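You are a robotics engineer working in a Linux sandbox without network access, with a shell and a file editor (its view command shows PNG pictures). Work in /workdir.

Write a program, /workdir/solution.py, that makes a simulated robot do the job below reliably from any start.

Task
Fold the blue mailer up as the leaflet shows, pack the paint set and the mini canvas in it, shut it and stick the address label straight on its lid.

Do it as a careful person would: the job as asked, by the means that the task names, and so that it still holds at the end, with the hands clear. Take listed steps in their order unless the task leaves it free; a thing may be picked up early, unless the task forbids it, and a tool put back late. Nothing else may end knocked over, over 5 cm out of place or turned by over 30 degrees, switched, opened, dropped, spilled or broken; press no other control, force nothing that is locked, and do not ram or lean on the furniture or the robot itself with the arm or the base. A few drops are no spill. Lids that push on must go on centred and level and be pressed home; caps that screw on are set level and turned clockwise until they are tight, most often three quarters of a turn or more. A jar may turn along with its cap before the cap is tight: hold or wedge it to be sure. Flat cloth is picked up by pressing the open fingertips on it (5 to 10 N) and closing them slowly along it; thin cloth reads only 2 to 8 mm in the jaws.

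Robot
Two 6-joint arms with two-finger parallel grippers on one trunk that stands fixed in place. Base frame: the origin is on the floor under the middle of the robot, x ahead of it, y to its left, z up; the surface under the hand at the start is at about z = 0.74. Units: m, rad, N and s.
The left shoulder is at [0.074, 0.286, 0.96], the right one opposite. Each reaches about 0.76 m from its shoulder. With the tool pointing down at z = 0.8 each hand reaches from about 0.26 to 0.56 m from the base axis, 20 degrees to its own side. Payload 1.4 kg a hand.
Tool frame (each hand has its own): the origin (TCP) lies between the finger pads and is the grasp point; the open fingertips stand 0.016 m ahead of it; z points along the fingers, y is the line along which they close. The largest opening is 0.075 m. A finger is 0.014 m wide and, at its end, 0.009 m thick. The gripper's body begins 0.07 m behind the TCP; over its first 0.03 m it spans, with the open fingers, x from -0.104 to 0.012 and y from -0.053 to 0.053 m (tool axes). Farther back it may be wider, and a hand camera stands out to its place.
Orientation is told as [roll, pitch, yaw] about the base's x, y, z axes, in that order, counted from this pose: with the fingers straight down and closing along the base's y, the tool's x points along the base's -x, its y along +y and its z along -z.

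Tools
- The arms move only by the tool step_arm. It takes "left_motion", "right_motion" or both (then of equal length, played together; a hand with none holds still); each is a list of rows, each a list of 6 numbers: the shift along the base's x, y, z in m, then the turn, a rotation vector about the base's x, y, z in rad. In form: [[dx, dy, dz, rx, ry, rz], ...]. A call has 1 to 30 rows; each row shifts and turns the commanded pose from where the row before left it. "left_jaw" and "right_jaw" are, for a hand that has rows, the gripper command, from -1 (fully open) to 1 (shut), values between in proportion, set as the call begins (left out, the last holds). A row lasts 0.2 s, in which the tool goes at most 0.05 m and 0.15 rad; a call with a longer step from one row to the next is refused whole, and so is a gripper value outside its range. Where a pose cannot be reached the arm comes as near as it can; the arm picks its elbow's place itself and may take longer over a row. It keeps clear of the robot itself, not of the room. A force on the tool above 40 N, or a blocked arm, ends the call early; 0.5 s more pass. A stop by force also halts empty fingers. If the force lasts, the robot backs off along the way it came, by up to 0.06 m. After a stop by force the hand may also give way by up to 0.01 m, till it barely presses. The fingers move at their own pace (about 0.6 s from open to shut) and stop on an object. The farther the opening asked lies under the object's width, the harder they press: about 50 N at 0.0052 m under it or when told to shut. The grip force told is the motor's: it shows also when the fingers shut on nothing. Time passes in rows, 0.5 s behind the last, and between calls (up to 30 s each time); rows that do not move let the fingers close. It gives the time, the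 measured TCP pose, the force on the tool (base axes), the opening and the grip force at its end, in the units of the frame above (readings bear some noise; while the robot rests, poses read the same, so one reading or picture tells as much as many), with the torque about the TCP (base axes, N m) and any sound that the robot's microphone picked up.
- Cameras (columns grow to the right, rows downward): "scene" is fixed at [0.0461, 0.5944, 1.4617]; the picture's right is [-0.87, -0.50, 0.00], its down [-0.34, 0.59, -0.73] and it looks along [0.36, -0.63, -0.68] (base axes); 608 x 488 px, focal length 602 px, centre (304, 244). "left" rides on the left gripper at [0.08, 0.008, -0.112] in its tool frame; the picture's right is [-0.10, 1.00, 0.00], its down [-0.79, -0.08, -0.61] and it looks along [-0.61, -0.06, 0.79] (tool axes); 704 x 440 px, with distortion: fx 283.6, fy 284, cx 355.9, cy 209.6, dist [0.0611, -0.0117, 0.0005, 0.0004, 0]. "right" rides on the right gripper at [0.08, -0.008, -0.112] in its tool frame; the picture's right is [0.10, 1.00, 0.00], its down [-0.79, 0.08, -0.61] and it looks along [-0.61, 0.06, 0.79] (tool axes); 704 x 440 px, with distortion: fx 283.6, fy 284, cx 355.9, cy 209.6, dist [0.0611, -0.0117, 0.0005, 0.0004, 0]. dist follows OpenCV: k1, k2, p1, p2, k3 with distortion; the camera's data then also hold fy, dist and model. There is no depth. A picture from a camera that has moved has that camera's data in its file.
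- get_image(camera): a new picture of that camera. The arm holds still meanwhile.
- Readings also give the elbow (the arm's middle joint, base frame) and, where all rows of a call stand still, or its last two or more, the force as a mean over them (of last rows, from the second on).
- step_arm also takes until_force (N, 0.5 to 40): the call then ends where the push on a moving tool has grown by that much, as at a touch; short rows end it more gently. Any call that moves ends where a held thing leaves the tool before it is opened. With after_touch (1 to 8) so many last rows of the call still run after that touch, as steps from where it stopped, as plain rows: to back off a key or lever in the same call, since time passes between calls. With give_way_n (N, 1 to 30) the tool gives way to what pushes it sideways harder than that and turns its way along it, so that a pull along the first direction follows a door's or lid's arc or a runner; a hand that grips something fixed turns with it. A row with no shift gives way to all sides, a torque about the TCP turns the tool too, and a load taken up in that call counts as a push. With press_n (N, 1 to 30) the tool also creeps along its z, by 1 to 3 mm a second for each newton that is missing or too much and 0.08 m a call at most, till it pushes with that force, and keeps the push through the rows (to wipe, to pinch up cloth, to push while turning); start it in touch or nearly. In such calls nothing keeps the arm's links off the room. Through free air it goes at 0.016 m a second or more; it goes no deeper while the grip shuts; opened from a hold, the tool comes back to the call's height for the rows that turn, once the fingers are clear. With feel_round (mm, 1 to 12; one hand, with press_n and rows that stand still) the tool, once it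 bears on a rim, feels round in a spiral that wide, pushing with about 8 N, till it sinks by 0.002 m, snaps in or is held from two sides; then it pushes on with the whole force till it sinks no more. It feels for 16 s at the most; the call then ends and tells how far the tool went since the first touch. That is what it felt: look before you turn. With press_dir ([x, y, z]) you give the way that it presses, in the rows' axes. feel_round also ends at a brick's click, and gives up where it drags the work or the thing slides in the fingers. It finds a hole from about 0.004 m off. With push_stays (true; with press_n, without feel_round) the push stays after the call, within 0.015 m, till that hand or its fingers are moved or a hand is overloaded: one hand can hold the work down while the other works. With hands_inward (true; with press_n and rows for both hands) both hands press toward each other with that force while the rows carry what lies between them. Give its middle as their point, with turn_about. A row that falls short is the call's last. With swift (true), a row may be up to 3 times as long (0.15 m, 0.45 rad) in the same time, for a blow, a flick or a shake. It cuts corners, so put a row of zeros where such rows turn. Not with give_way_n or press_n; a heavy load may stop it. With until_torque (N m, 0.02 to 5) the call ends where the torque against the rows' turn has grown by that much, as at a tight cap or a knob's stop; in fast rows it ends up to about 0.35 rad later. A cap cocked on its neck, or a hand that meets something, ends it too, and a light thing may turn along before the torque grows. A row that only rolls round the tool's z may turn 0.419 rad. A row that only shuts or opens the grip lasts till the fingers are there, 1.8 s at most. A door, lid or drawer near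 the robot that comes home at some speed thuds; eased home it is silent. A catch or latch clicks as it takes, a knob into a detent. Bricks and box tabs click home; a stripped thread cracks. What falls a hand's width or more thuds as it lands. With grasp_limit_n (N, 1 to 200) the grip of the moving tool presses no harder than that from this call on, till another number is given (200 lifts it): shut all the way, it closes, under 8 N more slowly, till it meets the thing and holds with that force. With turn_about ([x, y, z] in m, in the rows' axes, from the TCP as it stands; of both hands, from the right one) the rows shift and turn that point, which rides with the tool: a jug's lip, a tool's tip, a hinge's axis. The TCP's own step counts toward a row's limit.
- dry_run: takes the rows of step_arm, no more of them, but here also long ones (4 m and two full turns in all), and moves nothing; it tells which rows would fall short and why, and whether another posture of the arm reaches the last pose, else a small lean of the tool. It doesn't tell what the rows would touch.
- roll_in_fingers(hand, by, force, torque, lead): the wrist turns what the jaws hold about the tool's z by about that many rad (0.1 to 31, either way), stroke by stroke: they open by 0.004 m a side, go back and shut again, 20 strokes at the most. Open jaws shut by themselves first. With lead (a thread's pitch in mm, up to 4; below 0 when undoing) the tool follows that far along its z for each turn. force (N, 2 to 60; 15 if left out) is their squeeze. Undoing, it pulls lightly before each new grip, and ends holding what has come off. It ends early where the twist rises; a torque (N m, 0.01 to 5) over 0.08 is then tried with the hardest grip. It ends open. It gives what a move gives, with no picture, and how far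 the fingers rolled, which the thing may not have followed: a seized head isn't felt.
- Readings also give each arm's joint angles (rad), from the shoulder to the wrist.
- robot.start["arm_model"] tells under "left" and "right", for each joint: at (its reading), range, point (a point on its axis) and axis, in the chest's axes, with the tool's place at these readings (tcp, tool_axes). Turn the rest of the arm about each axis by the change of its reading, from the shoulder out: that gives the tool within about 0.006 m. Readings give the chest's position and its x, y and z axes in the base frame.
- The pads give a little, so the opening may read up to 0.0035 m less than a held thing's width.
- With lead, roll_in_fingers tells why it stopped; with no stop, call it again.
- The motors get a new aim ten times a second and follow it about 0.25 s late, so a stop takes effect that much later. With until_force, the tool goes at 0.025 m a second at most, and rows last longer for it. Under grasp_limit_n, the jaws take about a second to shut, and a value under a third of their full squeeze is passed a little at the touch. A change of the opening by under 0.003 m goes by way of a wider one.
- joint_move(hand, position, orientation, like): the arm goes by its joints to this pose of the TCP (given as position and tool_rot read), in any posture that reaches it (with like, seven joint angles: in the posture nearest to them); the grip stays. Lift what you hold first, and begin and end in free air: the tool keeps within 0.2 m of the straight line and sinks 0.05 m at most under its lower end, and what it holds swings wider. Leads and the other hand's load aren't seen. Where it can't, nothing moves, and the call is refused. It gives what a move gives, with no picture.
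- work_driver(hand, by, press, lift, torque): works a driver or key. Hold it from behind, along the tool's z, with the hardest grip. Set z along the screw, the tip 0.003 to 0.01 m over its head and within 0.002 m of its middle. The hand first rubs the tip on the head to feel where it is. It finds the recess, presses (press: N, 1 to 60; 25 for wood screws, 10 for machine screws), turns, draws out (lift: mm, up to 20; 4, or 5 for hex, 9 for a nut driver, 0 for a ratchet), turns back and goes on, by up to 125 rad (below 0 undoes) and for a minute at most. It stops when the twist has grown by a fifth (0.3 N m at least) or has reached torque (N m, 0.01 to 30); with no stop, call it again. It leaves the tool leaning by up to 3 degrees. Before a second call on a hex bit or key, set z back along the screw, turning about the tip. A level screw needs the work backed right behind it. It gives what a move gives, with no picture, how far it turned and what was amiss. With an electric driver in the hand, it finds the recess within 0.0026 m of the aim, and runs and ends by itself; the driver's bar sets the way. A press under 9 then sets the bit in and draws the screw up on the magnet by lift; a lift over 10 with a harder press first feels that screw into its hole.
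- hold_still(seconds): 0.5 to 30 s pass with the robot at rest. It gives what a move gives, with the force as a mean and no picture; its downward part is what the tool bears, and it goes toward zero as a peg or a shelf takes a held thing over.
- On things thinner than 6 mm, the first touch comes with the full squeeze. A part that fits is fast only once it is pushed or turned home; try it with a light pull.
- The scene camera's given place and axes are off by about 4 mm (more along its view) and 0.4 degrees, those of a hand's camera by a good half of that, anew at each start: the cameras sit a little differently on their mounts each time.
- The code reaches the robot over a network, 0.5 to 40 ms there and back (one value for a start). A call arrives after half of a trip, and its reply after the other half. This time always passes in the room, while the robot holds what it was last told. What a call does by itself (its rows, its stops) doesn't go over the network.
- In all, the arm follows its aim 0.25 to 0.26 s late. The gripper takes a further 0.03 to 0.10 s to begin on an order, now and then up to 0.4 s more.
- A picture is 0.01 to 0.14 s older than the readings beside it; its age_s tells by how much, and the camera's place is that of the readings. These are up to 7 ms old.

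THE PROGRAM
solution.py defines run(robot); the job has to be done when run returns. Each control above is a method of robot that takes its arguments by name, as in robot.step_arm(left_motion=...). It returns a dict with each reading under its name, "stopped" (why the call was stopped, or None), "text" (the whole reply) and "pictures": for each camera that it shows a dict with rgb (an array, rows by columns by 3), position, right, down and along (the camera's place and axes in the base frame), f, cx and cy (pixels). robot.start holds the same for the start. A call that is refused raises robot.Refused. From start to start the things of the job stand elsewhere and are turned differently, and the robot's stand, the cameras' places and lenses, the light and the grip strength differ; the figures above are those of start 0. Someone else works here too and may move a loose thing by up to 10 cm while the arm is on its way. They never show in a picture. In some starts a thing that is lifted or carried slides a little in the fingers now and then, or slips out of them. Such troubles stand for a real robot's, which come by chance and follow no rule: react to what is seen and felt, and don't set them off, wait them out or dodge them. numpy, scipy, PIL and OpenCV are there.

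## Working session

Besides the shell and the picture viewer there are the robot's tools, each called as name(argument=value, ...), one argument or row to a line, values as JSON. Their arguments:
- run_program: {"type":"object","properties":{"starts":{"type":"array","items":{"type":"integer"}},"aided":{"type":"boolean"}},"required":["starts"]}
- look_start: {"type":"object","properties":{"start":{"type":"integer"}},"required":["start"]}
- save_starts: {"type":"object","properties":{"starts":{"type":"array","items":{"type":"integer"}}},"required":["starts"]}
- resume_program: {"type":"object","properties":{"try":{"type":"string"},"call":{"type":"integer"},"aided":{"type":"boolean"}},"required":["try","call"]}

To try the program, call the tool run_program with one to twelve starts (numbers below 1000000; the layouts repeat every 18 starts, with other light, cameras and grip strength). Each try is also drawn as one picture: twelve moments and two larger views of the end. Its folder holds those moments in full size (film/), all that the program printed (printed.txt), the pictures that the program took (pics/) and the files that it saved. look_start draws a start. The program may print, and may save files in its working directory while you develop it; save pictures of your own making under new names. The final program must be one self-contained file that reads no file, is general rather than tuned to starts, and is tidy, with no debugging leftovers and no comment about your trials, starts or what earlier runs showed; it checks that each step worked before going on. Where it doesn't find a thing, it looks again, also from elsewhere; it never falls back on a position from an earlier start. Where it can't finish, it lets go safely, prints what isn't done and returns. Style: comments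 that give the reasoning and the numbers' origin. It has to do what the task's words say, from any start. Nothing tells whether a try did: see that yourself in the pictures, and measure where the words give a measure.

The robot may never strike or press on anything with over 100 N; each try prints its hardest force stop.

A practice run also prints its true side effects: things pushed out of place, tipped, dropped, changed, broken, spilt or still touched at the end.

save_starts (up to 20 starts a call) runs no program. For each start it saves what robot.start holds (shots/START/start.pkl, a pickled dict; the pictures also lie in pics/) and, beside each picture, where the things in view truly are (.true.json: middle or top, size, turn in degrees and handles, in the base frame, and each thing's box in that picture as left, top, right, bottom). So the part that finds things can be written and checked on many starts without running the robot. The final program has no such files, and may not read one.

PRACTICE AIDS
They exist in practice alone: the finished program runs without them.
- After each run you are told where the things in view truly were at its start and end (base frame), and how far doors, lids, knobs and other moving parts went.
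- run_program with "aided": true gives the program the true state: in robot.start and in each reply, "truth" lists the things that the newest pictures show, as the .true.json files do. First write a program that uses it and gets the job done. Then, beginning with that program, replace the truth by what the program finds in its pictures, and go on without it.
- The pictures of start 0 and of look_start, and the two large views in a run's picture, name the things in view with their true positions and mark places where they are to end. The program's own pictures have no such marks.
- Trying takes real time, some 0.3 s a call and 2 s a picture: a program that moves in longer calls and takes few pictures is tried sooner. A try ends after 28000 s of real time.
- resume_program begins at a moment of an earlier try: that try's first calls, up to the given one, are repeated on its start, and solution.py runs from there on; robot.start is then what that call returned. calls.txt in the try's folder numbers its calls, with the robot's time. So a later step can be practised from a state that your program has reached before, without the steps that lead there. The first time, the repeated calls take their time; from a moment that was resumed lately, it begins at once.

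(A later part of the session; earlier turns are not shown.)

run_program(
  starts=[230,248,266,284,245,249,247],
  aided=true,
)

```text
start 230: the program ran to its end; ended at 1344 s after 855 calls; force stops 6, the hardest at 43 N; side effects: none; picture: runs/091_start230/film.png
truly, at the start (base frame, m): blue mailer middle [0.22, -0.174, 0.741], turned -87.0 degrees; paint set middle [0.475, -0.437, 0.749], turned -171.0 degrees; blue mailer inside top [0.224, -0.174, 0.743], turned -87.0 degrees; mini canvas middle [0.24, -0.451, 0.748], turned 67.0 degrees; address label middle [0.404, 0.236, 0.815], turned -128.0 degrees; easel cheek middle [0.281, -0.558, 0.827], turned -90.0 degrees; easel cheek middle [0.281, -0.6, 0.827], turned -90.0 degrees; blue mailer left back ear middle [0.292, -0.065, 0.741], turned to 0.0 degrees (shut 90.0, open 0.0); blue mailer left outer wall middle [0.214, -0.057, 0.741], turned to -0.0 degrees (shut 90.0, open 0.0); blue mailer left wall top middle [0.213, -0.024, 0.741], turned to -0.0 degrees (shut 90.0, open 0.0); blue mailer left inner wall middle [0.211, 0.008, 0.741], turned to -0.0 degrees (shut 90.0, open 0.0); blue mailer right inner wall middle [0.229, -0.357, 0.741], turned to -0.0 degrees (shut 90.0, open 0.0); blue mailer left lid wing middle [0.37, -0.069, 0.741], turned to 0.0 degrees (shut 90.0, open 0.0); easel parts holder middle [0.28, -0.6, 0.749], turned -90.0 degrees; blue mailer right wall top middle [0.227, -0.325, 0.741], turned to -0.0 degrees (shut 90.0, open 0.0); blue mailer back wall middle [0.299, -0.171, 0.741], turned to -0.0 degrees (shut 90.0, open 0.0)
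truly, at the end (base frame, m): blue mailer middle [0.345, -0.069, 0.741], turned -126.0 degrees; address label middle [0.338, -0.084, 0.8], turned -127.0 degrees; easel cheek middle [0.281, -0.558, 0.827], turned -90.0 degrees; easel cheek middle [0.281, -0.6, 0.827], turned -90.0 degrees; easel parts holder middle [0.28, -0.6, 0.749], turned -90.0 degrees; cross bar middle [0.28, -0.642, 0.764], turned 0.0 degrees; blue mailer right wall top middle [0.295, -0.137, 0.801], turned to 83.5 degrees (shut 90.0, open 0.0); blue mailer right outer wall middle [0.293, -0.14, 0.771], turned to 89.6 degrees (shut 90.0, open 0.0); label feeder middle [0.442, 0.207, 0.777], turned -128.0 degrees; blue mailer right inner wall middle [0.297, -0.134, 0.773], turned to 95.8 degrees (shut 90.0, open 0.0); blue mailer right lid wing middle [0.301, -0.131, 0.777], turned to 93.5 degrees (shut 90.0, open 0.0); blue mailer lid middle [0.345, -0.069, 0.798], turned to 91.6 degrees (shut 90.0, open 0.0); blue mailer back wall middle [0.384, -0.097, 0.771], turned to 91.1 degrees (shut 90.0, open 0.0); easel foot middle [0.275, -0.785, 0.752], turned -90.0 degrees; blue mailer front wall middle [0.305, -0.039, 0.771], turned to 89.3 degrees (shut 90.0, open 0.0)
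truly, parts that move: blue mailer left back ear turns from 90 (shut) to 0 (open) degrees: 0 at the start, -70.4 to 145.7 on the way, 89.4 at the end; blue mailer left outer wall turns from 90 (shut) to 0 (open) degrees: -0 at the start, -0.2 to 90.4 on the way, 89.5 at the end; blue mailer left wall top turns from 90 (shut) to 0 (open) degrees: -0 at the start, -0 to 106.3 on the way, 84.7 at the end; blue mailer left inner wall turns from 90 (shut) to 0 (open) degrees: -0 at the start, -0.8 to 110.4 on the way, 94.6 at the end; blue mailer right inner wall turns from 90 (shut) to 0 (open) degrees: -0 at the start, -0.1 to 109.7 on the way, 95.8 at the end; blue mailer left lid wing turns from 90 (shut) to 0 (open) degrees: 0 at the start, 0 to 159.9 on the way, 89.2 at the end; blue mailer right wall top turns from 90 (shut) to 0 (open) degrees: -0 at the start, -0.1 to 109.3 on the way, 83.5 at the end; blue mailer back wall turns from 90 (shut) to 0 (open) degrees: -0 at the start, -0.2 to 159.9 on the way, 91.1 at the end

start 248: the program ran to its end; ended at 1241 s after 752 calls; force stops 0; side effects: none; picture: runs/091_start248/film.png
truly, at the start (base frame, m): blue mailer middle [0.22, -0.174, 0.741], turned -87.0 degrees; paint set middle [0.475, -0.437, 0.749], turned -171.0 degrees; blue mailer inside top [0.224, -0.174, 0.743], turned -87.0 degrees; mini canvas middle [0.24, -0.451, 0.748], turned 67.0 degrees; address label middle [0.404, 0.236, 0.815], turned -128.0 degrees; blue mailer left back ear middle [0.292, -0.065, 0.741], turned to 0.0 degrees (shut 90.0, open 0.0); blue mailer left wall top middle [0.213, -0.024, 0.741], turned to -0.0 degrees (shut 90.0, open 0.0); blue mailer left inner wall middle [0.211, 0.008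, 0.741], turned to -0.0 degrees (shut 90.0, open 0.0); blue mailer left outer wall middle [0.214, -0.057, 0.741], turned to -0.0 degrees (shut 90.0, open 0.0); blue mailer left lid wing middle [0.37, -0.069, 0.741], turned to 0.0 degrees (shut 90.0, open 0.0); blue mailer right back ear middle [0.302, -0.277, 0.741], turned to 0.0 degrees (shut 90.0, open 0.0); blue mailer right inner wall middle [0.229, -0.357, 0.741], turned to -0.0 degrees (shut 90.0, open 0.0); blue mailer right wall top middle [0.227, -0.325, 0.741], turned to -0.0 degrees (shut 90.0, open 0.0); blue mailer back wall middle [0.298, -0.171, 0.741], turned to -0.0 degrees (shut 90.0, open 0.0); blue mailer right outer wall middle [0.226, -0.292, 0.741], turned to -0.0 degrees (shut 90.0, open 0.0); blue mailer right lid wing middle [0.38, -0.265, 0.741], turned to 0.0 degrees (shut 90.0, open 0.0)
truly, at the end (base frame, m): blue mailer middle [0.335, -0.045, 0.741], turned -131.0 degrees; address label middle [0.327, -0.061, 0.8], turned -131.0 degrees; easel cheek middle [0.281, -0.558, 0.827], turned -90.0 degrees; easel cheek middle [0.281, -0.6, 0.827], turned -90.0 degrees; easel parts holder middle [0.28, -0.6, 0.749], turned -90.0 degrees; cross bar middle [0.28, -0.642, 0.764], turned 0.0 degrees; blue mailer right wall top middle [0.279, -0.109, 0.801], turned to 83.8 degrees (shut 90.0, open 0.0); blue mailer right outer wall middle [0.277, -0.111, 0.771], turned to 89.6 degrees (shut 90.0, open 0.0); blue mailer right inner wall middle [0.281, -0.106, 0.773], turned to 95.4 degrees (shut 90.0, open 0.0); blue mailer back wall middle [0.371, -0.076, 0.771], turned to 91.3 degrees (shut 90.0, open 0.0); blue mailer lid middle [0.335, -0.045, 0.798], turned to 91.5 degrees (shut 90.0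, open 0.0); easel foot middle [0.275, -0.785, 0.752], turned -90.0 degrees
truly, parts that move: blue mailer left back ear turns from 90 (shut) to 0 (open) degrees: 0 at the start, -78.8 to 146.1 on the way, 90 at the end; blue mailer left wall top turns from 90 (shut) to 0 (open) degrees: -0 at the start, -0 to 106.5 on the way, 84.7 at the end; blue mailer left inner wall turns from 90 (shut) to 0 (open) degrees: -0 at the start, -0.7 to 109.5 on the way, 94.6 at the end; blue mailer left outer wall turns from 90 (shut) to 0 (open) degrees: -0 at the start, -0.2 to 90.4 on the way, 89.5 at the end; blue mailer left lid wing turns from 90 (shut) to 0 (open) degrees: 0 at the start, 0 to 161 on the way, 89.2 at the end; blue mailer right back ear turns from 90 (shut) to 0 (open) degrees: 0 at the start, -78.8 to 146.5 on the way, 89.4 at the end; blue mailer right inner wall turns from 90 (shut) to 0 (open) degrees: -0 at the start, -0.8 to 109.3 on the way, 95.4 at the end; blue mailer right wall top turns from 90 (shut) to 0 (open) degrees: -0 at the start, -0 to 108 on the way, 83.8 at the end

start 266: the program ran to its end; ended at 1298 s after 790 calls; force stops 3, the hardest at 48 N; side effects: none; picture: runs/091_start266/film.png
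truly, at the start (base frame, m): blue mailer middle [0.22, -0.174, 0.741], turned -87.0 degrees; paint set middle [0.475, -0.437, 0.749], turned -171.0 degrees; blue mailer inside top [0.224, -0.174, 0.743], turned -87.0 degrees; mini canvas middle [0.24, -0.451, 0.748], turned 67.0 degrees; address label middle [0.404, 0.236, 0.815], turned -128.0 degrees; blue mailer left back ear middle [0.292, -0.065, 0.741], turned to 0.0 degrees (shut 90.0, open 0.0); blue mailer left wall top middle [0.213, -0.024, 0.741], turned to -0.0 degrees (shut 90.0, open 0.0); blue mailer left outer wall middle [0.214, -0.057, 0.741], turned to -0.0 degrees (shut 90.0, open 0.0); blue mailer left inner wall middle [0.211, 0.008, 0.741], turned to -0.0 degrees (shut 90.0, open 0.0); blue mailer right back ear middle [0.302, -0.277, 0.741], turned to 0.0 degrees (shut 90.0, open 0.0); blue mailer right lid wing middle [0.38, -0.265, 0.741], turned to 0.0 degrees (shut 90.0, open 0.0); blue mailer left lid wing middle [0.37, -0.069, 0.741], turned to 0.0 degrees (shut 90.0, open 0.0); blue mailer right inner wall middle [0.229, -0.357, 0.741], turned to -0.0 degrees (shut 90.0, open 0.0); blue mailer right wall top middle [0.227, -0.325, 0.741], turned to -0.0 degrees (shut 90.0, open 0.0); blue mailer right outer wall middle [0.226, -0.292, 0.741], turned to -0.0 degrees (shut 90.0, open 0.0); blue mailer left front ear middle [0.138, -0.072, 0.741], turned to -0.0 degrees (shut 90.0, open 0.0)
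truly, at the end (base frame, m): blue mailer middle [0.356, -0.019, 0.741], turned -128.0 degrees; address label middle [0.347, -0.031, 0.801], turned -128.0 degrees; easel cheek middle [0.281, -0.558, 0.827], turned -90.0 degrees; easel cheek middle [0.281, -0.6, 0.827], turned -90.0 degrees; easel parts holder middle [0.28, -0.6, 0.749], turned -90.0 degrees; cross bar middle [0.28, -0.642, 0.764], turned 0.0 degrees; blue mailer right wall top middle [0.303, -0.086, 0.801], turned to 86.1 degrees (shut 90.0, open 0.0); blue mailer right outer wall middle [0.301, -0.089, 0.771], turned to 89.5 degrees (shut 90.0, open 0.0); blue mailer right lid wing middle [0.309, -0.081, 0.778], turned to 89.1 degrees (shut 90.0, open 0.0); blue mailer right inner wall middle [0.306, -0.083, 0.772], turned to 93.2 degrees (shut 90.0, open 0.0); easel foot middle [0.275, -0.785, 0.752], turned -90.0 degrees
truly, parts that move: blue mailer left back ear turns from 90 (shut) to 0 (open) degrees: 0 at the start, -77.6 to 144.2 on the way, 90 at the end; blue mailer left wall top turns from 90 (shut) to 0 (open) degrees: -0 at the start, -0 to 110.8 on the way, 90.4 at the end; blue mailer left outer wall turns from 90 (shut) to 0 (open) degrees: -0 at the start, -0.3 to 90.4 on the way, 89.5 at the end; blue mailer left inner wall turns from 90 (shut) to 0 (open) degrees: -0 at the start, -0.8 to 110.3 on the way, 88.9 at the end; blue mailer right back ear turns from 90 (shut) to 0 (open) degrees: 0 at the start, -77.6 to 146.5 on the way, 89.4 at the end; blue mailer right lid wing turns from 90 (shut) to 0 (open) degrees: 0 at the start, 0 to 162.2 on the way, 89.1 at the end; blue mailer left lid wing turns from 90 (shut) to 0 (open) degrees: 0 at the start, 0 to 160.5 on the way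, 93.2 at the end; blue mailer right inner wall turns from 90 (shut) to 0 (open) degrees: -0 at the start, -0.2 to 108.6 on the way, 93.2 at the end

start 284: the program ran to its end; ended at 1285 s after 792 calls; force stops 2, the hardest at 40 N; side effects: none; picture: runs/091_start284/film.png
truly, at the start (base frame, m): blue mailer middle [0.22, -0.174, 0.741], turned -87.0 degrees; paint set middle [0.475, -0.437, 0.749], turned -171.0 degrees; blue mailer inside top [0.224, -0.174, 0.743], turned -87.0 degrees; mini canvas middle [0.24, -0.451, 0.748], turned 67.0 degrees; address label middle [0.404, 0.236, 0.815], turned -128.0 degrees; blue mailer right inner wall middle [0.229, -0.357, 0.741], turned to -0.0 degrees (shut 90.0, open 0.0); blue mailer left back ear middle [0.292, -0.065, 0.741], turned to 0.0 degrees (shut 90.0, open 0.0); blue mailer right wall top middle [0.227, -0.325, 0.741], turned to -0.0 degrees (shut 90.0, open 0.0); blue mailer left outer wall middle [0.214, -0.057, 0.741], turned to -0.0 degrees (shut 90.0, open 0.0); blue mailer right outer wall middle [0.226, -0.292, 0.741], turned to -0.0 degrees (shut 90.0, open 0.0); blue mailer left wall top middle [0.213, -0.024, 0.741], turned to -0.0 degrees (shut 90.0, open 0.0); blue mailer left inner wall middle [0.211, 0.008, 0.741], turned to -0.0 degrees (shut 90.0, open 0.0); blue mailer right back ear middle [0.302, -0.277, 0.741], turned to 0.0 degrees (shut 90.0, open 0.0); blue mailer left lid wing middle [0.37, -0.069, 0.741], turned to 0.0 degrees (shut 90.0, open 0.0); blue mailer right front ear middle [0.148, -0.284, 0.741], turned to -0.0 degrees (shut 90.0, open 0.0); blue mailer back wall middle [0.299, -0.171, 0.741], turned to -0.0 degrees (shut 90.0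, open 0.0)
truly, at the end (base frame, m): address label middle [0.354, -0.134, 0.801], turned -154.0 degrees; easel cheek middle [0.281, -0.558, 0.827], turned -90.0 degrees; easel cheek middle [0.281, -0.6, 0.827], turned -90.0 degrees; easel parts holder middle [0.28, -0.6, 0.749], turned -90.0 degrees; blue mailer right wall top middle [0.29, -0.157, 0.801], turned to 83.2 degrees (shut 90.0, open 0.0); cross bar middle [0.28, -0.642, 0.764], turned 0.0 degrees; blue mailer right outer wall middle [0.287, -0.159, 0.771], turned to 89.6 degrees (shut 90.0, open 0.0); blue mailer right lid wing middle [0.297, -0.155, 0.777], turned to 89.1 degrees (shut 90.0, open 0.0); blue mailer right inner wall middle [0.293, -0.156, 0.773], turned to 96.0 degrees (shut 90.0, open 0.0); blue mailer back wall middle [0.387, -0.165, 0.771], turned to 91.3 degrees (shut 90.0, open 0.0); blue mailer lid middle [0.367, -0.121, 0.799], turned to 91.0 degrees (shut 90.0, open 0.0); blue mailer front wall middle [0.346, -0.076, 0.771], turned to 89.1 degrees (shut 90.0, open 0.0); blue mailer left wall top middle [0.444, -0.084, 0.801], turned to 89.1 degrees (shut 90.0, open 0.0); blue mailer left lid wing middle [0.436, -0.09, 0.777], turned to 94.2 degrees (shut 90.0, open 0.0); blue mailer left inner wall middle [0.44, -0.086, 0.772], turned to 90.2 degrees (shut 90.0, open 0.0); blue mailer left outer wall middle [0.447, -0.083, 0.771], turned to 89.5 degrees (shut 90.0, open 0.0)
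truly, parts that move: blue mailer right inner wall turns from 90 (shut) to 0 (open) degrees: -0 at the start, -0.2 to 107 on the way, 96 at the end; blue mailer left back ear turns from 90 (shut) to 0 (open) degrees: 0 at the start, -77.5 to 144.9 on the way, 89.5 at the end; blue mailer right wall top turns from 90 (shut) to 0 (open) degrees: -0 at the start, -0.2 to 107 on the way, 83.2 at the end; blue mailer left outer wall turns from 90 (shut) to 0 (open) degrees: -0 at the start, -0.3 to 90.4 on the way, 89.5 at the end; blue mailer right outer wall turns from 90 (shut) to 0 (open) degrees: -0 at the start, -0.3 to 90 on the way, 89.6 at the end; blue mailer left wall top turns from 90 (shut) to 0 (open) degrees: -0 at the start, -0 to 107.1 on the way, 89.1 at the end; blue mailer left inner wall turns from 90 (shut) to 0 (open) degrees: -0 at the start, -0.3 to 104.6 on the way, 90.2 at the end; blue mailer right back ear turns from 90 (shut) to 0 (open) degrees: 0 at the start, -77.5 to 145.5 on the way, 89.4 at the end

start 245: the program ran to its end; ended at 1369 s after 882 calls; force stops 5, the hardest at 40 N; side effects: none; picture: runs/091_start245/film.png
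truly, at the start (base frame, m): blue mailer middle [0.225, -0.174, 0.741], turned -91.0 degrees; paint set middle [0.338, -0.382, 0.749], turned -135.0 degrees; blue mailer inside top [0.229, -0.174, 0.743], turned -91.0 degrees; mini canvas middle [0.452, -0.282, 0.75], turned 59.0 degrees; address label middle [0.352, 0.23, 0.815], turned -88.0 degrees; blue mailer left wall top middle [0.227, -0.023, 0.741], turned to -0.0 degrees (shut 90.0, open 0.0); blue mailer left inner wall middle [0.227, 0.009, 0.741], turned to -0.0 degrees (shut 90.0, open 0.0); blue mailer left back ear middle [0.303, -0.068, 0.741], turned to 0.0 degrees (shut 90.0, open 0.0); blue mailer left outer wall middle [0.226, -0.056, 0.741], turned to -0.0 degrees (shut 90.0, open 0.0); blue mailer right back ear middle [0.301, -0.281, 0.741], turned to 0.0 degrees (shut 90.0, open 0.0); blue mailer right inner wall middle [0.223, -0.356, 0.741], turned to -0.0 degrees (shut 90.0, open 0.0); blue mailer right wall top middle [0.223, -0.324, 0.741], turned to -0.0 degrees (shut 90.0, open 0.0); blue mailer right lid wing middle [0.379, -0.274, 0.741], turned to 0.0 degrees (shut 90.0, open 0.0); blue mailer right outer wall middle [0.224, -0.292, 0.741], turned to 0.0 degrees (shut 90.0, open 0.0); blue mailer left lid wing middle [0.381, -0.077, 0.741], turned to 0.0 degrees (shut 90.0, open 0.0); blue mailer left front ear middle [0.149, -0.067, 0.741], turned to -0.0 degrees (shut 90.0, open 0.0)
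truly, at the end (base frame, m): address label middle [0.369, -0.071, 0.8], turned -143.0 degrees; easel cheek middle [0.281, -0.558, 0.827], turned -90.0 degrees; easel cheek middle [0.281, -0.6, 0.827], turned -90.0 degrees; easel parts holder middle [0.28, -0.6, 0.749], turned -90.0 degrees; label feeder middle [0.4, 0.232, 0.777], turned -88.0 degrees; cross bar middle [0.28, -0.642, 0.764], turned 0.0 degrees; blue mailer right wall top middle [0.311, -0.111, 0.801], turned to 83.4 degrees (shut 90.0, open 0.0); blue mailer right outer wall middle [0.308, -0.113, 0.771], turned to 89.6 degrees (shut 90.0, open 0.0); blue mailer right lid wing middle [0.319, -0.106, 0.777], turned to 92.1 degrees (shut 90.0, open 0.0); blue mailer back wall middle [0.408, -0.097, 0.771], turned to 91.3 degrees (shut 90.0, open 0.0); blue mailer lid middle [0.379, -0.059, 0.799], turned to 91.0 degrees (shut 90.0, open 0.0); easel foot middle [0.275, -0.785, 0.752], turned -90.0 degrees
truly, parts that move: blue mailer left wall top turns from 90 (shut) to 0 (open) degrees: -0 at the start, -0 to 101.9 on the way, 83.5 at the end; blue mailer left inner wall turns from 90 (shut) to 0 (open) degrees: -0 at the start, -0.4 to 110 on the way, 95.7 at the end; blue mailer left back ear turns from 90 (shut) to 0 (open) degrees: 0 at the start, -78.8 to 145.7 on the way, 90 at the end; blue mailer left outer wall turns from 90 (shut) to 0 (open) degrees: -0 at the start, -0.7 to 90.4 on the way, 89.6 at the end; blue mailer right back ear turns from 90 (shut) to 0 (open) degrees: 0 at the start, -78.8 to 89.5 on the way, 89.4 at the end; blue mailer right inner wall turns from 90 (shut) to 0 (open) degrees: -0 at the start, -0.7 to 108.8 on the way, 95.9 at the end; blue mailer right wall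 top turns from 90 (shut) to 0 (open) degrees: -0 at the start, -0.1 to 104.5 on the way, 83.4 at the end; blue mailer right lid wing turns from 90 (shut) to 0 (open) degrees: 0 at the start, 0 to 161.3 on the way, 92.1 at the end

start 249: the program ran to its end; ended at 1455 s after 895 calls; force stops 3, the hardest at 51 N; side effects: none; picture: runs/091_start249/film.png
truly, at the start (base frame, m): blue mailer middle [0.393, 0.045, 0.742], turned 68.0 degrees; paint set middle [0.235, -0.211, 0.749], turned 154.0 degrees; blue mailer inside top [0.39, 0.047, 0.743], turned 68.0 degrees; mini canvas middle [0.36, -0.314, 0.748], turned -110.0 degrees; address label middle [0.283, 0.324, 0.815], turned -66.0 degrees; blue mailer back wall middle [0.32, 0.074, 0.742], turned to -0.0 degrees (shut 90.0, open 0.0); blue mailer lid middle [0.249, 0.103, 0.742], turned to -0.0 degrees (shut 90.0, open 0.0); blue mailer right lid wing middle [0.285, 0.194, 0.742], turned to -0.0 degrees (shut 90.0, open 0.0); blue mailer left inner wall middle [0.326, -0.125, 0.742], turned to -0.0 degrees (shut 90.0, open 0.0); blue mailer right back ear middle [0.361, 0.172, 0.742], turned to -0.0 degrees (shut 90.0, open 0.0); blue mailer left wall top middle [0.338, -0.095, 0.742], turned to -0.0 degrees (shut 90.0, open 0.0); blue mailer tuck flap middle [0.181, 0.129, 0.742], turned to 0.0 degrees (shut 90.0, open 0.0); blue mailer left outer wall middle [0.35, -0.064, 0.742], turned to -0.0 degrees (shut 90.0, open 0.0); blue mailer left front ear middle [0.426, -0.082, 0.742], turned to -0.0 degrees (shut 90.0, open 0.0); blue mailer right outer wall middle [0.437, 0.155, 0.742], turned to -0.0 degrees (shut 90.0, open 0.0); blue mailer left lid wing middle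 [0.213, 0.011, 0.742], turned to -0.0 degrees (shut 90.0, open 0.0)
truly, at the end (base frame, m): address label middle [0.424, -0.088, 0.8], turned -119.0 degrees; easel cheek middle [0.281, -0.458, 0.827], turned -90.0 degrees; easel cheek middle [0.281, -0.5, 0.827], turned -90.0 degrees; label feeder middle [0.327, 0.343, 0.777], turned -66.0 degrees; easel parts holder middle [0.28, -0.5, 0.749], turned -90.0 degrees; cross bar middle [0.28, -0.542, 0.764], turned 0.0 degrees; blue mailer left wall top middle [0.383, -0.181, 0.801], turned to 85.7 degrees (shut 90.0, open 0.0); blue mailer left outer wall middle [0.381, -0.184, 0.771], turned to 89.5 degrees (shut 90.0, open 0.0); blue mailer left inner wall middle [0.385, -0.178, 0.772], turned to 93.6 degrees (shut 90.0, open 0.0); easel foot middle [0.275, -0.685, 0.752], turned -90.0 degrees; blue mailer lid middle [0.423, -0.106, 0.798], turned to 91.5 degrees (shut 90.0, open 0.0); blue mailer front wall middle [0.467, -0.129, 0.771], turned to 89.1 degrees (shut 90.0, open 0.0); blue mailer back wall middle [0.38, -0.083, 0.771], turned to 91.3 degrees (shut 90.0, open 0.0)
truly, parts that move: blue mailer back wall turns from 90 (shut) to 0 (open) degrees: -0 at the start, -0.2 to 163.1 on the way, 91.3 at the end; blue mailer lid turns from 90 (shut) to 0 (open) degrees: -0 at the start, -101.3 to 91.6 on the way, 91.5 at the end; blue mailer right lid wing turns from 90 (shut) to 0 (open) degrees: -0 at the start, -0 to 160.3 on the way, 92.5 at the end; blue mailer left inner wall turns from 90 (shut) to 0 (open) degrees: -0 at the start, -0.1 to 110.6 on the way, 93.6 at the end; blue mailer right back ear turns from 90 (shut) to 0 (open) degrees: -0 at the start, -78.8 to 145.7 on the way, 89.4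 at the end; blue mailer left wall top turns from 90 (shut) to 0 (open) degrees: -0 at the start, -0.2 to 104.6 on the way, 85.7 at the end; blue mailer tuck flap turns from 90 (shut) to 0 (open) degrees: 0 at the start, 0 to 129.8 on the way, 88.1 at the end; blue mailer left outer wall turns from 90 (shut) to 0 (open) degrees: -0 at the start, -0.4 to 90.4 on the way, 89.5 at the end

start 247: the program ran to its end; ended at 1469 s after 921 calls; force stops 2, the hardest at 40 N; side effects: none; picture: runs/091_start247/film.png
truly, at the start (base frame, m): blue mailer middle [0.44, 0.053, 0.742], turned -135.0 degrees; paint set middle [0.34, -0.204, 0.749], turned -138.0 degrees; blue mailer inside top [0.442, 0.05, 0.743], turned -135.0 degrees; mini canvas middle [0.392, -0.323, 0.748], turned -79.0 degrees; address label middle [0.313, 0.354, 0.815], turned -83.0 degrees; blue mailer right inner wall middle [0.31, -0.077, 0.742], turned to -0.0 degrees (shut 90.0, open 0.0); blue mailer right wall top middle [0.333, -0.054, 0.742], turned to -0.0 degrees (shut 90.0, open 0.0); blue mailer front wall middle [0.384, 0.108, 0.742], turned to -0.0 degrees (shut 90.0, open 0.0); blue mailer right front ear middle [0.31, 0.032, 0.742], turned to -0.0 degrees (shut 90.0, open 0.0); blue mailer right outer wall middle [0.356, -0.031, 0.742], turned to -0.0 degrees (shut 90.0, open 0.0); blue mailer right back ear middle [0.419, -0.077, 0.742], turned to -0.0 degrees (shut 90.0, open 0.0); blue mailer left front ear middle [0.46, 0.182, 0.742], turned to -0.0 degrees (shut 90.0, open 0.0); blue mailer right lid wing middle [0.48, -0.127, 0.742], turned to -0.0 degrees (shut 90.0, open 0.0); label feeder middle [0.361, 0.36, 0.777], turned -83.0 degrees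; blue mailer left outer wall middle [0.523, 0.136, 0.742], turned to -0.0 degrees (shut 90.0, open 0.0); blue mailer back wall middle [0.495, -0.003, 0.742], turned to -0.0 degrees (shut 90.0, open 0.0)
truly, at the end (base frame, m): address label middle [0.373, -0.027, 0.8], turned -127.0 degrees; easel cheek middle [0.381, -0.458, 0.827], turned -90.0 degrees; easel cheek middle [0.381, -0.5, 0.827], turned -90.0 degrees; label feeder middle [0.361, 0.36, 0.777], turned -83.0 degrees; easel parts holder middle [0.38, -0.5, 0.749], turned -90.0 degrees; cross bar middle [0.38, -0.542, 0.764], turned 0.0 degrees; blue mailer left wall top middle [0.316, -0.116, 0.801], turned to 84.9 degrees (shut 90.0, open 0.0); easel foot middle [0.375, -0.685, 0.752], turned -90.0 degrees; blue mailer left outer wall middle [0.314, -0.119, 0.771], turned to 89.5 degrees (shut 90.0, open 0.0); blue mailer left lid wing middle [0.319, -0.109, 0.777], turned to 89.0 degrees (shut 90.0, open 0.0); blue mailer lid middle [0.367, -0.048, 0.798], turned to 91.8 degrees (shut 90.0, open 0.0); blue mailer front wall middle [0.407, -0.078, 0.771], turned to 89.1 degrees (shut 90.0, open 0.0); blue mailer tuck flap middle [0.404, -0.077, 0.77], turned to 87.8 degrees (shut 90.0, open 0.0)
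truly, parts that move: blue mailer right inner wall turns from 90 (shut) to 0 (open) degrees: -0 at the start, -0.2 to 111.7 on the way, 98.4 at the end; blue mailer right wall top turns from 90 (shut) to 0 (open) degrees: -0 at the start, -0 to 104.2 on the way, 80.9 at the end; blue mailer front wall turns from 90 (shut) to 0 (open) degrees: -0 at the start, -0 to 153.4 on the way, 89.1 at the end; blue mailer right front ear turns from 90 (shut) to 0 (open) degrees: -0 at the start, -53.8 to 142.9 on the way, 89.4 at the end; blue mailer right outer wall turns from 90 (shut) to 0 (open) degrees: -0 at the start, -0.2 to 90.4 on the way, 89.6 at the end; blue mailer right back ear turns from 90 (shut) to 0 (open) degrees: -0 at the start, -78.8 to 146.1 on the way, 89.4 at the end; blue mailer left front ear turns from 90 (shut) to 0 (open) degrees: -0 at the start, -53.8 to 144.1 on the way, 89.4 at the end; blue mailer right lid wing turns from 90 (shut) to 0 (open) degrees: -0 at the start, -0 to 159.2 on the way, 91.5 at the end
```

```bash
cd /workdir; W=130 ./f 'Stopped|!!|mailer is|askew|lid has|shove|aside' ; ./l 091_start230 | grep -E "^--|station|slide|== mark|find|quality" | head -60 | cut -c1-150
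```

```text
## 091_start230
aside canvas [ 0.24 -0.45] right (1, 12) [ 0.34 -0.46]
!! stopped in row 3 (right hand): the arm was blocked (forearm on something outside); the commanded pose is now the measured one
!! right hand out of reach, approached as far as the arm can: row 1 (row 1: the arm would meet the robot's body; short by 0.009 m 
!! the jaws missed the ear
The mailer is folded, packed, shut and labelled.
## 091_start245
aside canvas [ 0.44 -0.28] right (1, -12) [ 0.44 -0.48]
aside paint set [ 0.33 -0.38] right (1, 0) [ 0.42 -0.6 ]
!! the right hand can't reach [ 0.54 -0.21 0.76]
The mailer is folded, packed, shut and labelled.
## 091_start247
!! left hand out of reach, approached as far as the arm can: row 2 (row 2: the arm would meet the robot's body; short by 0.004 m a
!! the paint set has been moved
!! right hand out of reach, approached as far as the arm can: row 9 (row 9: the arm would meet the other arm; short by 0.016 m and
!! right hand out of reach, approached as far as the arm can: row 8 (row 8: the arm would meet the other arm; short by 0.014 m and
The mailer is folded, packed, shut and labelled.
## 091_start248
aside canvas [ 0.24 -0.45] right (1, 0) [ 0.34 -0.48]
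The mailer is folded, packed, shut and labelled.
## 091_start249
aside paint set [ 0.23 -0.21] right (1, 12) [ 0.42 -0.44]
!! right hand out of reach, approached as far as the arm can: row 10 (row 10: the arm would meet the other arm; short by 0.012 m a
!! right hand out of reach, approached as far as the arm can: row 11 (row 11: the arm would meet the other arm; short by 0.01 m an
!! right hand out of reach, approached as far as the arm can: row 10 (row 10: the arm would meet the other arm; short by 0.005 m a
The mailer is folded, packed, shut and labelled.
## 091_start266
aside canvas [ 0.25 -0.45] right (1, 0) [ 0.34 -0.48]
!! stopped in row 1 (right hand):  at 48 N (the readings are from after the stop); the commanded pose is now the measured one
aside canvas [ 0.25 -0.45] right (1, 0) [ 0.34 -0.48]
!! the canvas has been moved
aside canvas [ 0.31 -0.48] right (1, 24) [ 0.32 -0.48]
The mailer is folded, packed, shut and labelled.
## 091_start284
aside canvas [ 0.24 -0.46] right (1, 0) [ 0.34 -0.48]
The mailer is folded, packed, shut and labelled.
 quality paint set 0.466
 quality canvas 0.752
 quality label 0.689
 find paint set [274. 240. 0.] [-1. 2.] 1 0
 find canvas [278. 7. 0.] [ 1. -0.] 1 0
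 find label [-402. 202. 0.] [-4. 2.] 1 0
 quality canvas 0.832
 find canvas [279. 7. 0.] [ 2. -1.] 1 0
 quality canvas 0.838
 find canvas [291. 105. 0.] [ 1. -0.] 0 0
== mark a 85
-- crease the tuck flap right (25, -1)
station [ 0.3 -0.13] -155 [ 28. -1000. 28. 6.11 22.5 ] 37.025
 slide right tuck 10
-- crease the top flap right (-22, -1)
-- crease the front flap right (-30, 1)
-- crease the wing flap right (163.7, -1)
station [ 0.34 -0.14] 62 [ 23. 21.52 -1000. ] 49.678
 slide right ('inner', -1) 21
-- crease the front flap right (-30, -1)
-- crease the top flap right (22, -1)
station [ 0.39 -0.14] 33 [24.91] 31.657
 slide right ('inner', -1) 6
-- crease the wing flap left (163.7, 1)
== mark b 469
station [ 0.42 -0.06] 71 [19.47 23.18] 32.707
 slide right ('wing', -1) 6
-- turn a front ear in right (-11.678, 0.022, 1, 8) ((('outer', 1), 116, 0), (0, 14), 45)
-- turn a front ear in left (32.377, 0.080, -1, 18) ((('outer', -1), -116, -25), (130, 14), 90)
-- turn a front ear in left (14.807, 0.047, -1, 18) ((('outer', -1), -116, -25), (130, 14), 90)
== mark c 523
station [0.41 0.06] 168 [11.88] 41.314
 slide right ('wing', -1) 14
-- fold the back wall right (25, 1, -20) (('floor', 25, -18), (-21.801, 10.770), 0)
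== mark d 556
station [0.36 0.05] 123 [-1000. 21.81] 34.585
 slide left ('inner', 1) 7
-- turn a back ear in right (-2.347, 0.080, 1, -10) ((('outer', 1), 116, 25), (-50, 26), 0)
station [ 0.33 -0.01] 63 [23.84] 35.293
 slide right ('inner', -1) 9
-- turn a back ear in left (1.154, 0.080, -1, -10) ((('outer', -1), -116, -25), (0, 0), 90)
== mark e 602
station [ 0.33 -0.1 ] 93 [22.6 23.39] 32.657
 slide right ('inner', -1) 7
-- roll a side wall over right (16, -1, 0) (('floor', 28, 15), (20, 27), 60)
station [ 0.41 -0.12] -102 [16.63] 59.389
 slide right front 23
-- roll a side wall over right (-16, -1, 25) (('floor', -28, -20), (160, 27), 160)
== mark f 720
station [ 0.35 -0.11] -133 [26.5] 39.657
 slide right ('outer', -1) 5
-- bend the tuck flap right (25, 1, -15) ((-1, -35), (215, 15), 0)
== mark g 747
-- pack the paint set right (-1, 0)
 quality paint set 0.8
 find paint set [154. 319. 0.] [1. 2.] 1 0
 quality paint set 0.51
 find paint set [12. -0. 3.] packed [-1. 1.] -1 0
== mark h 762
-- pack the canvas right (-1, 0)
```

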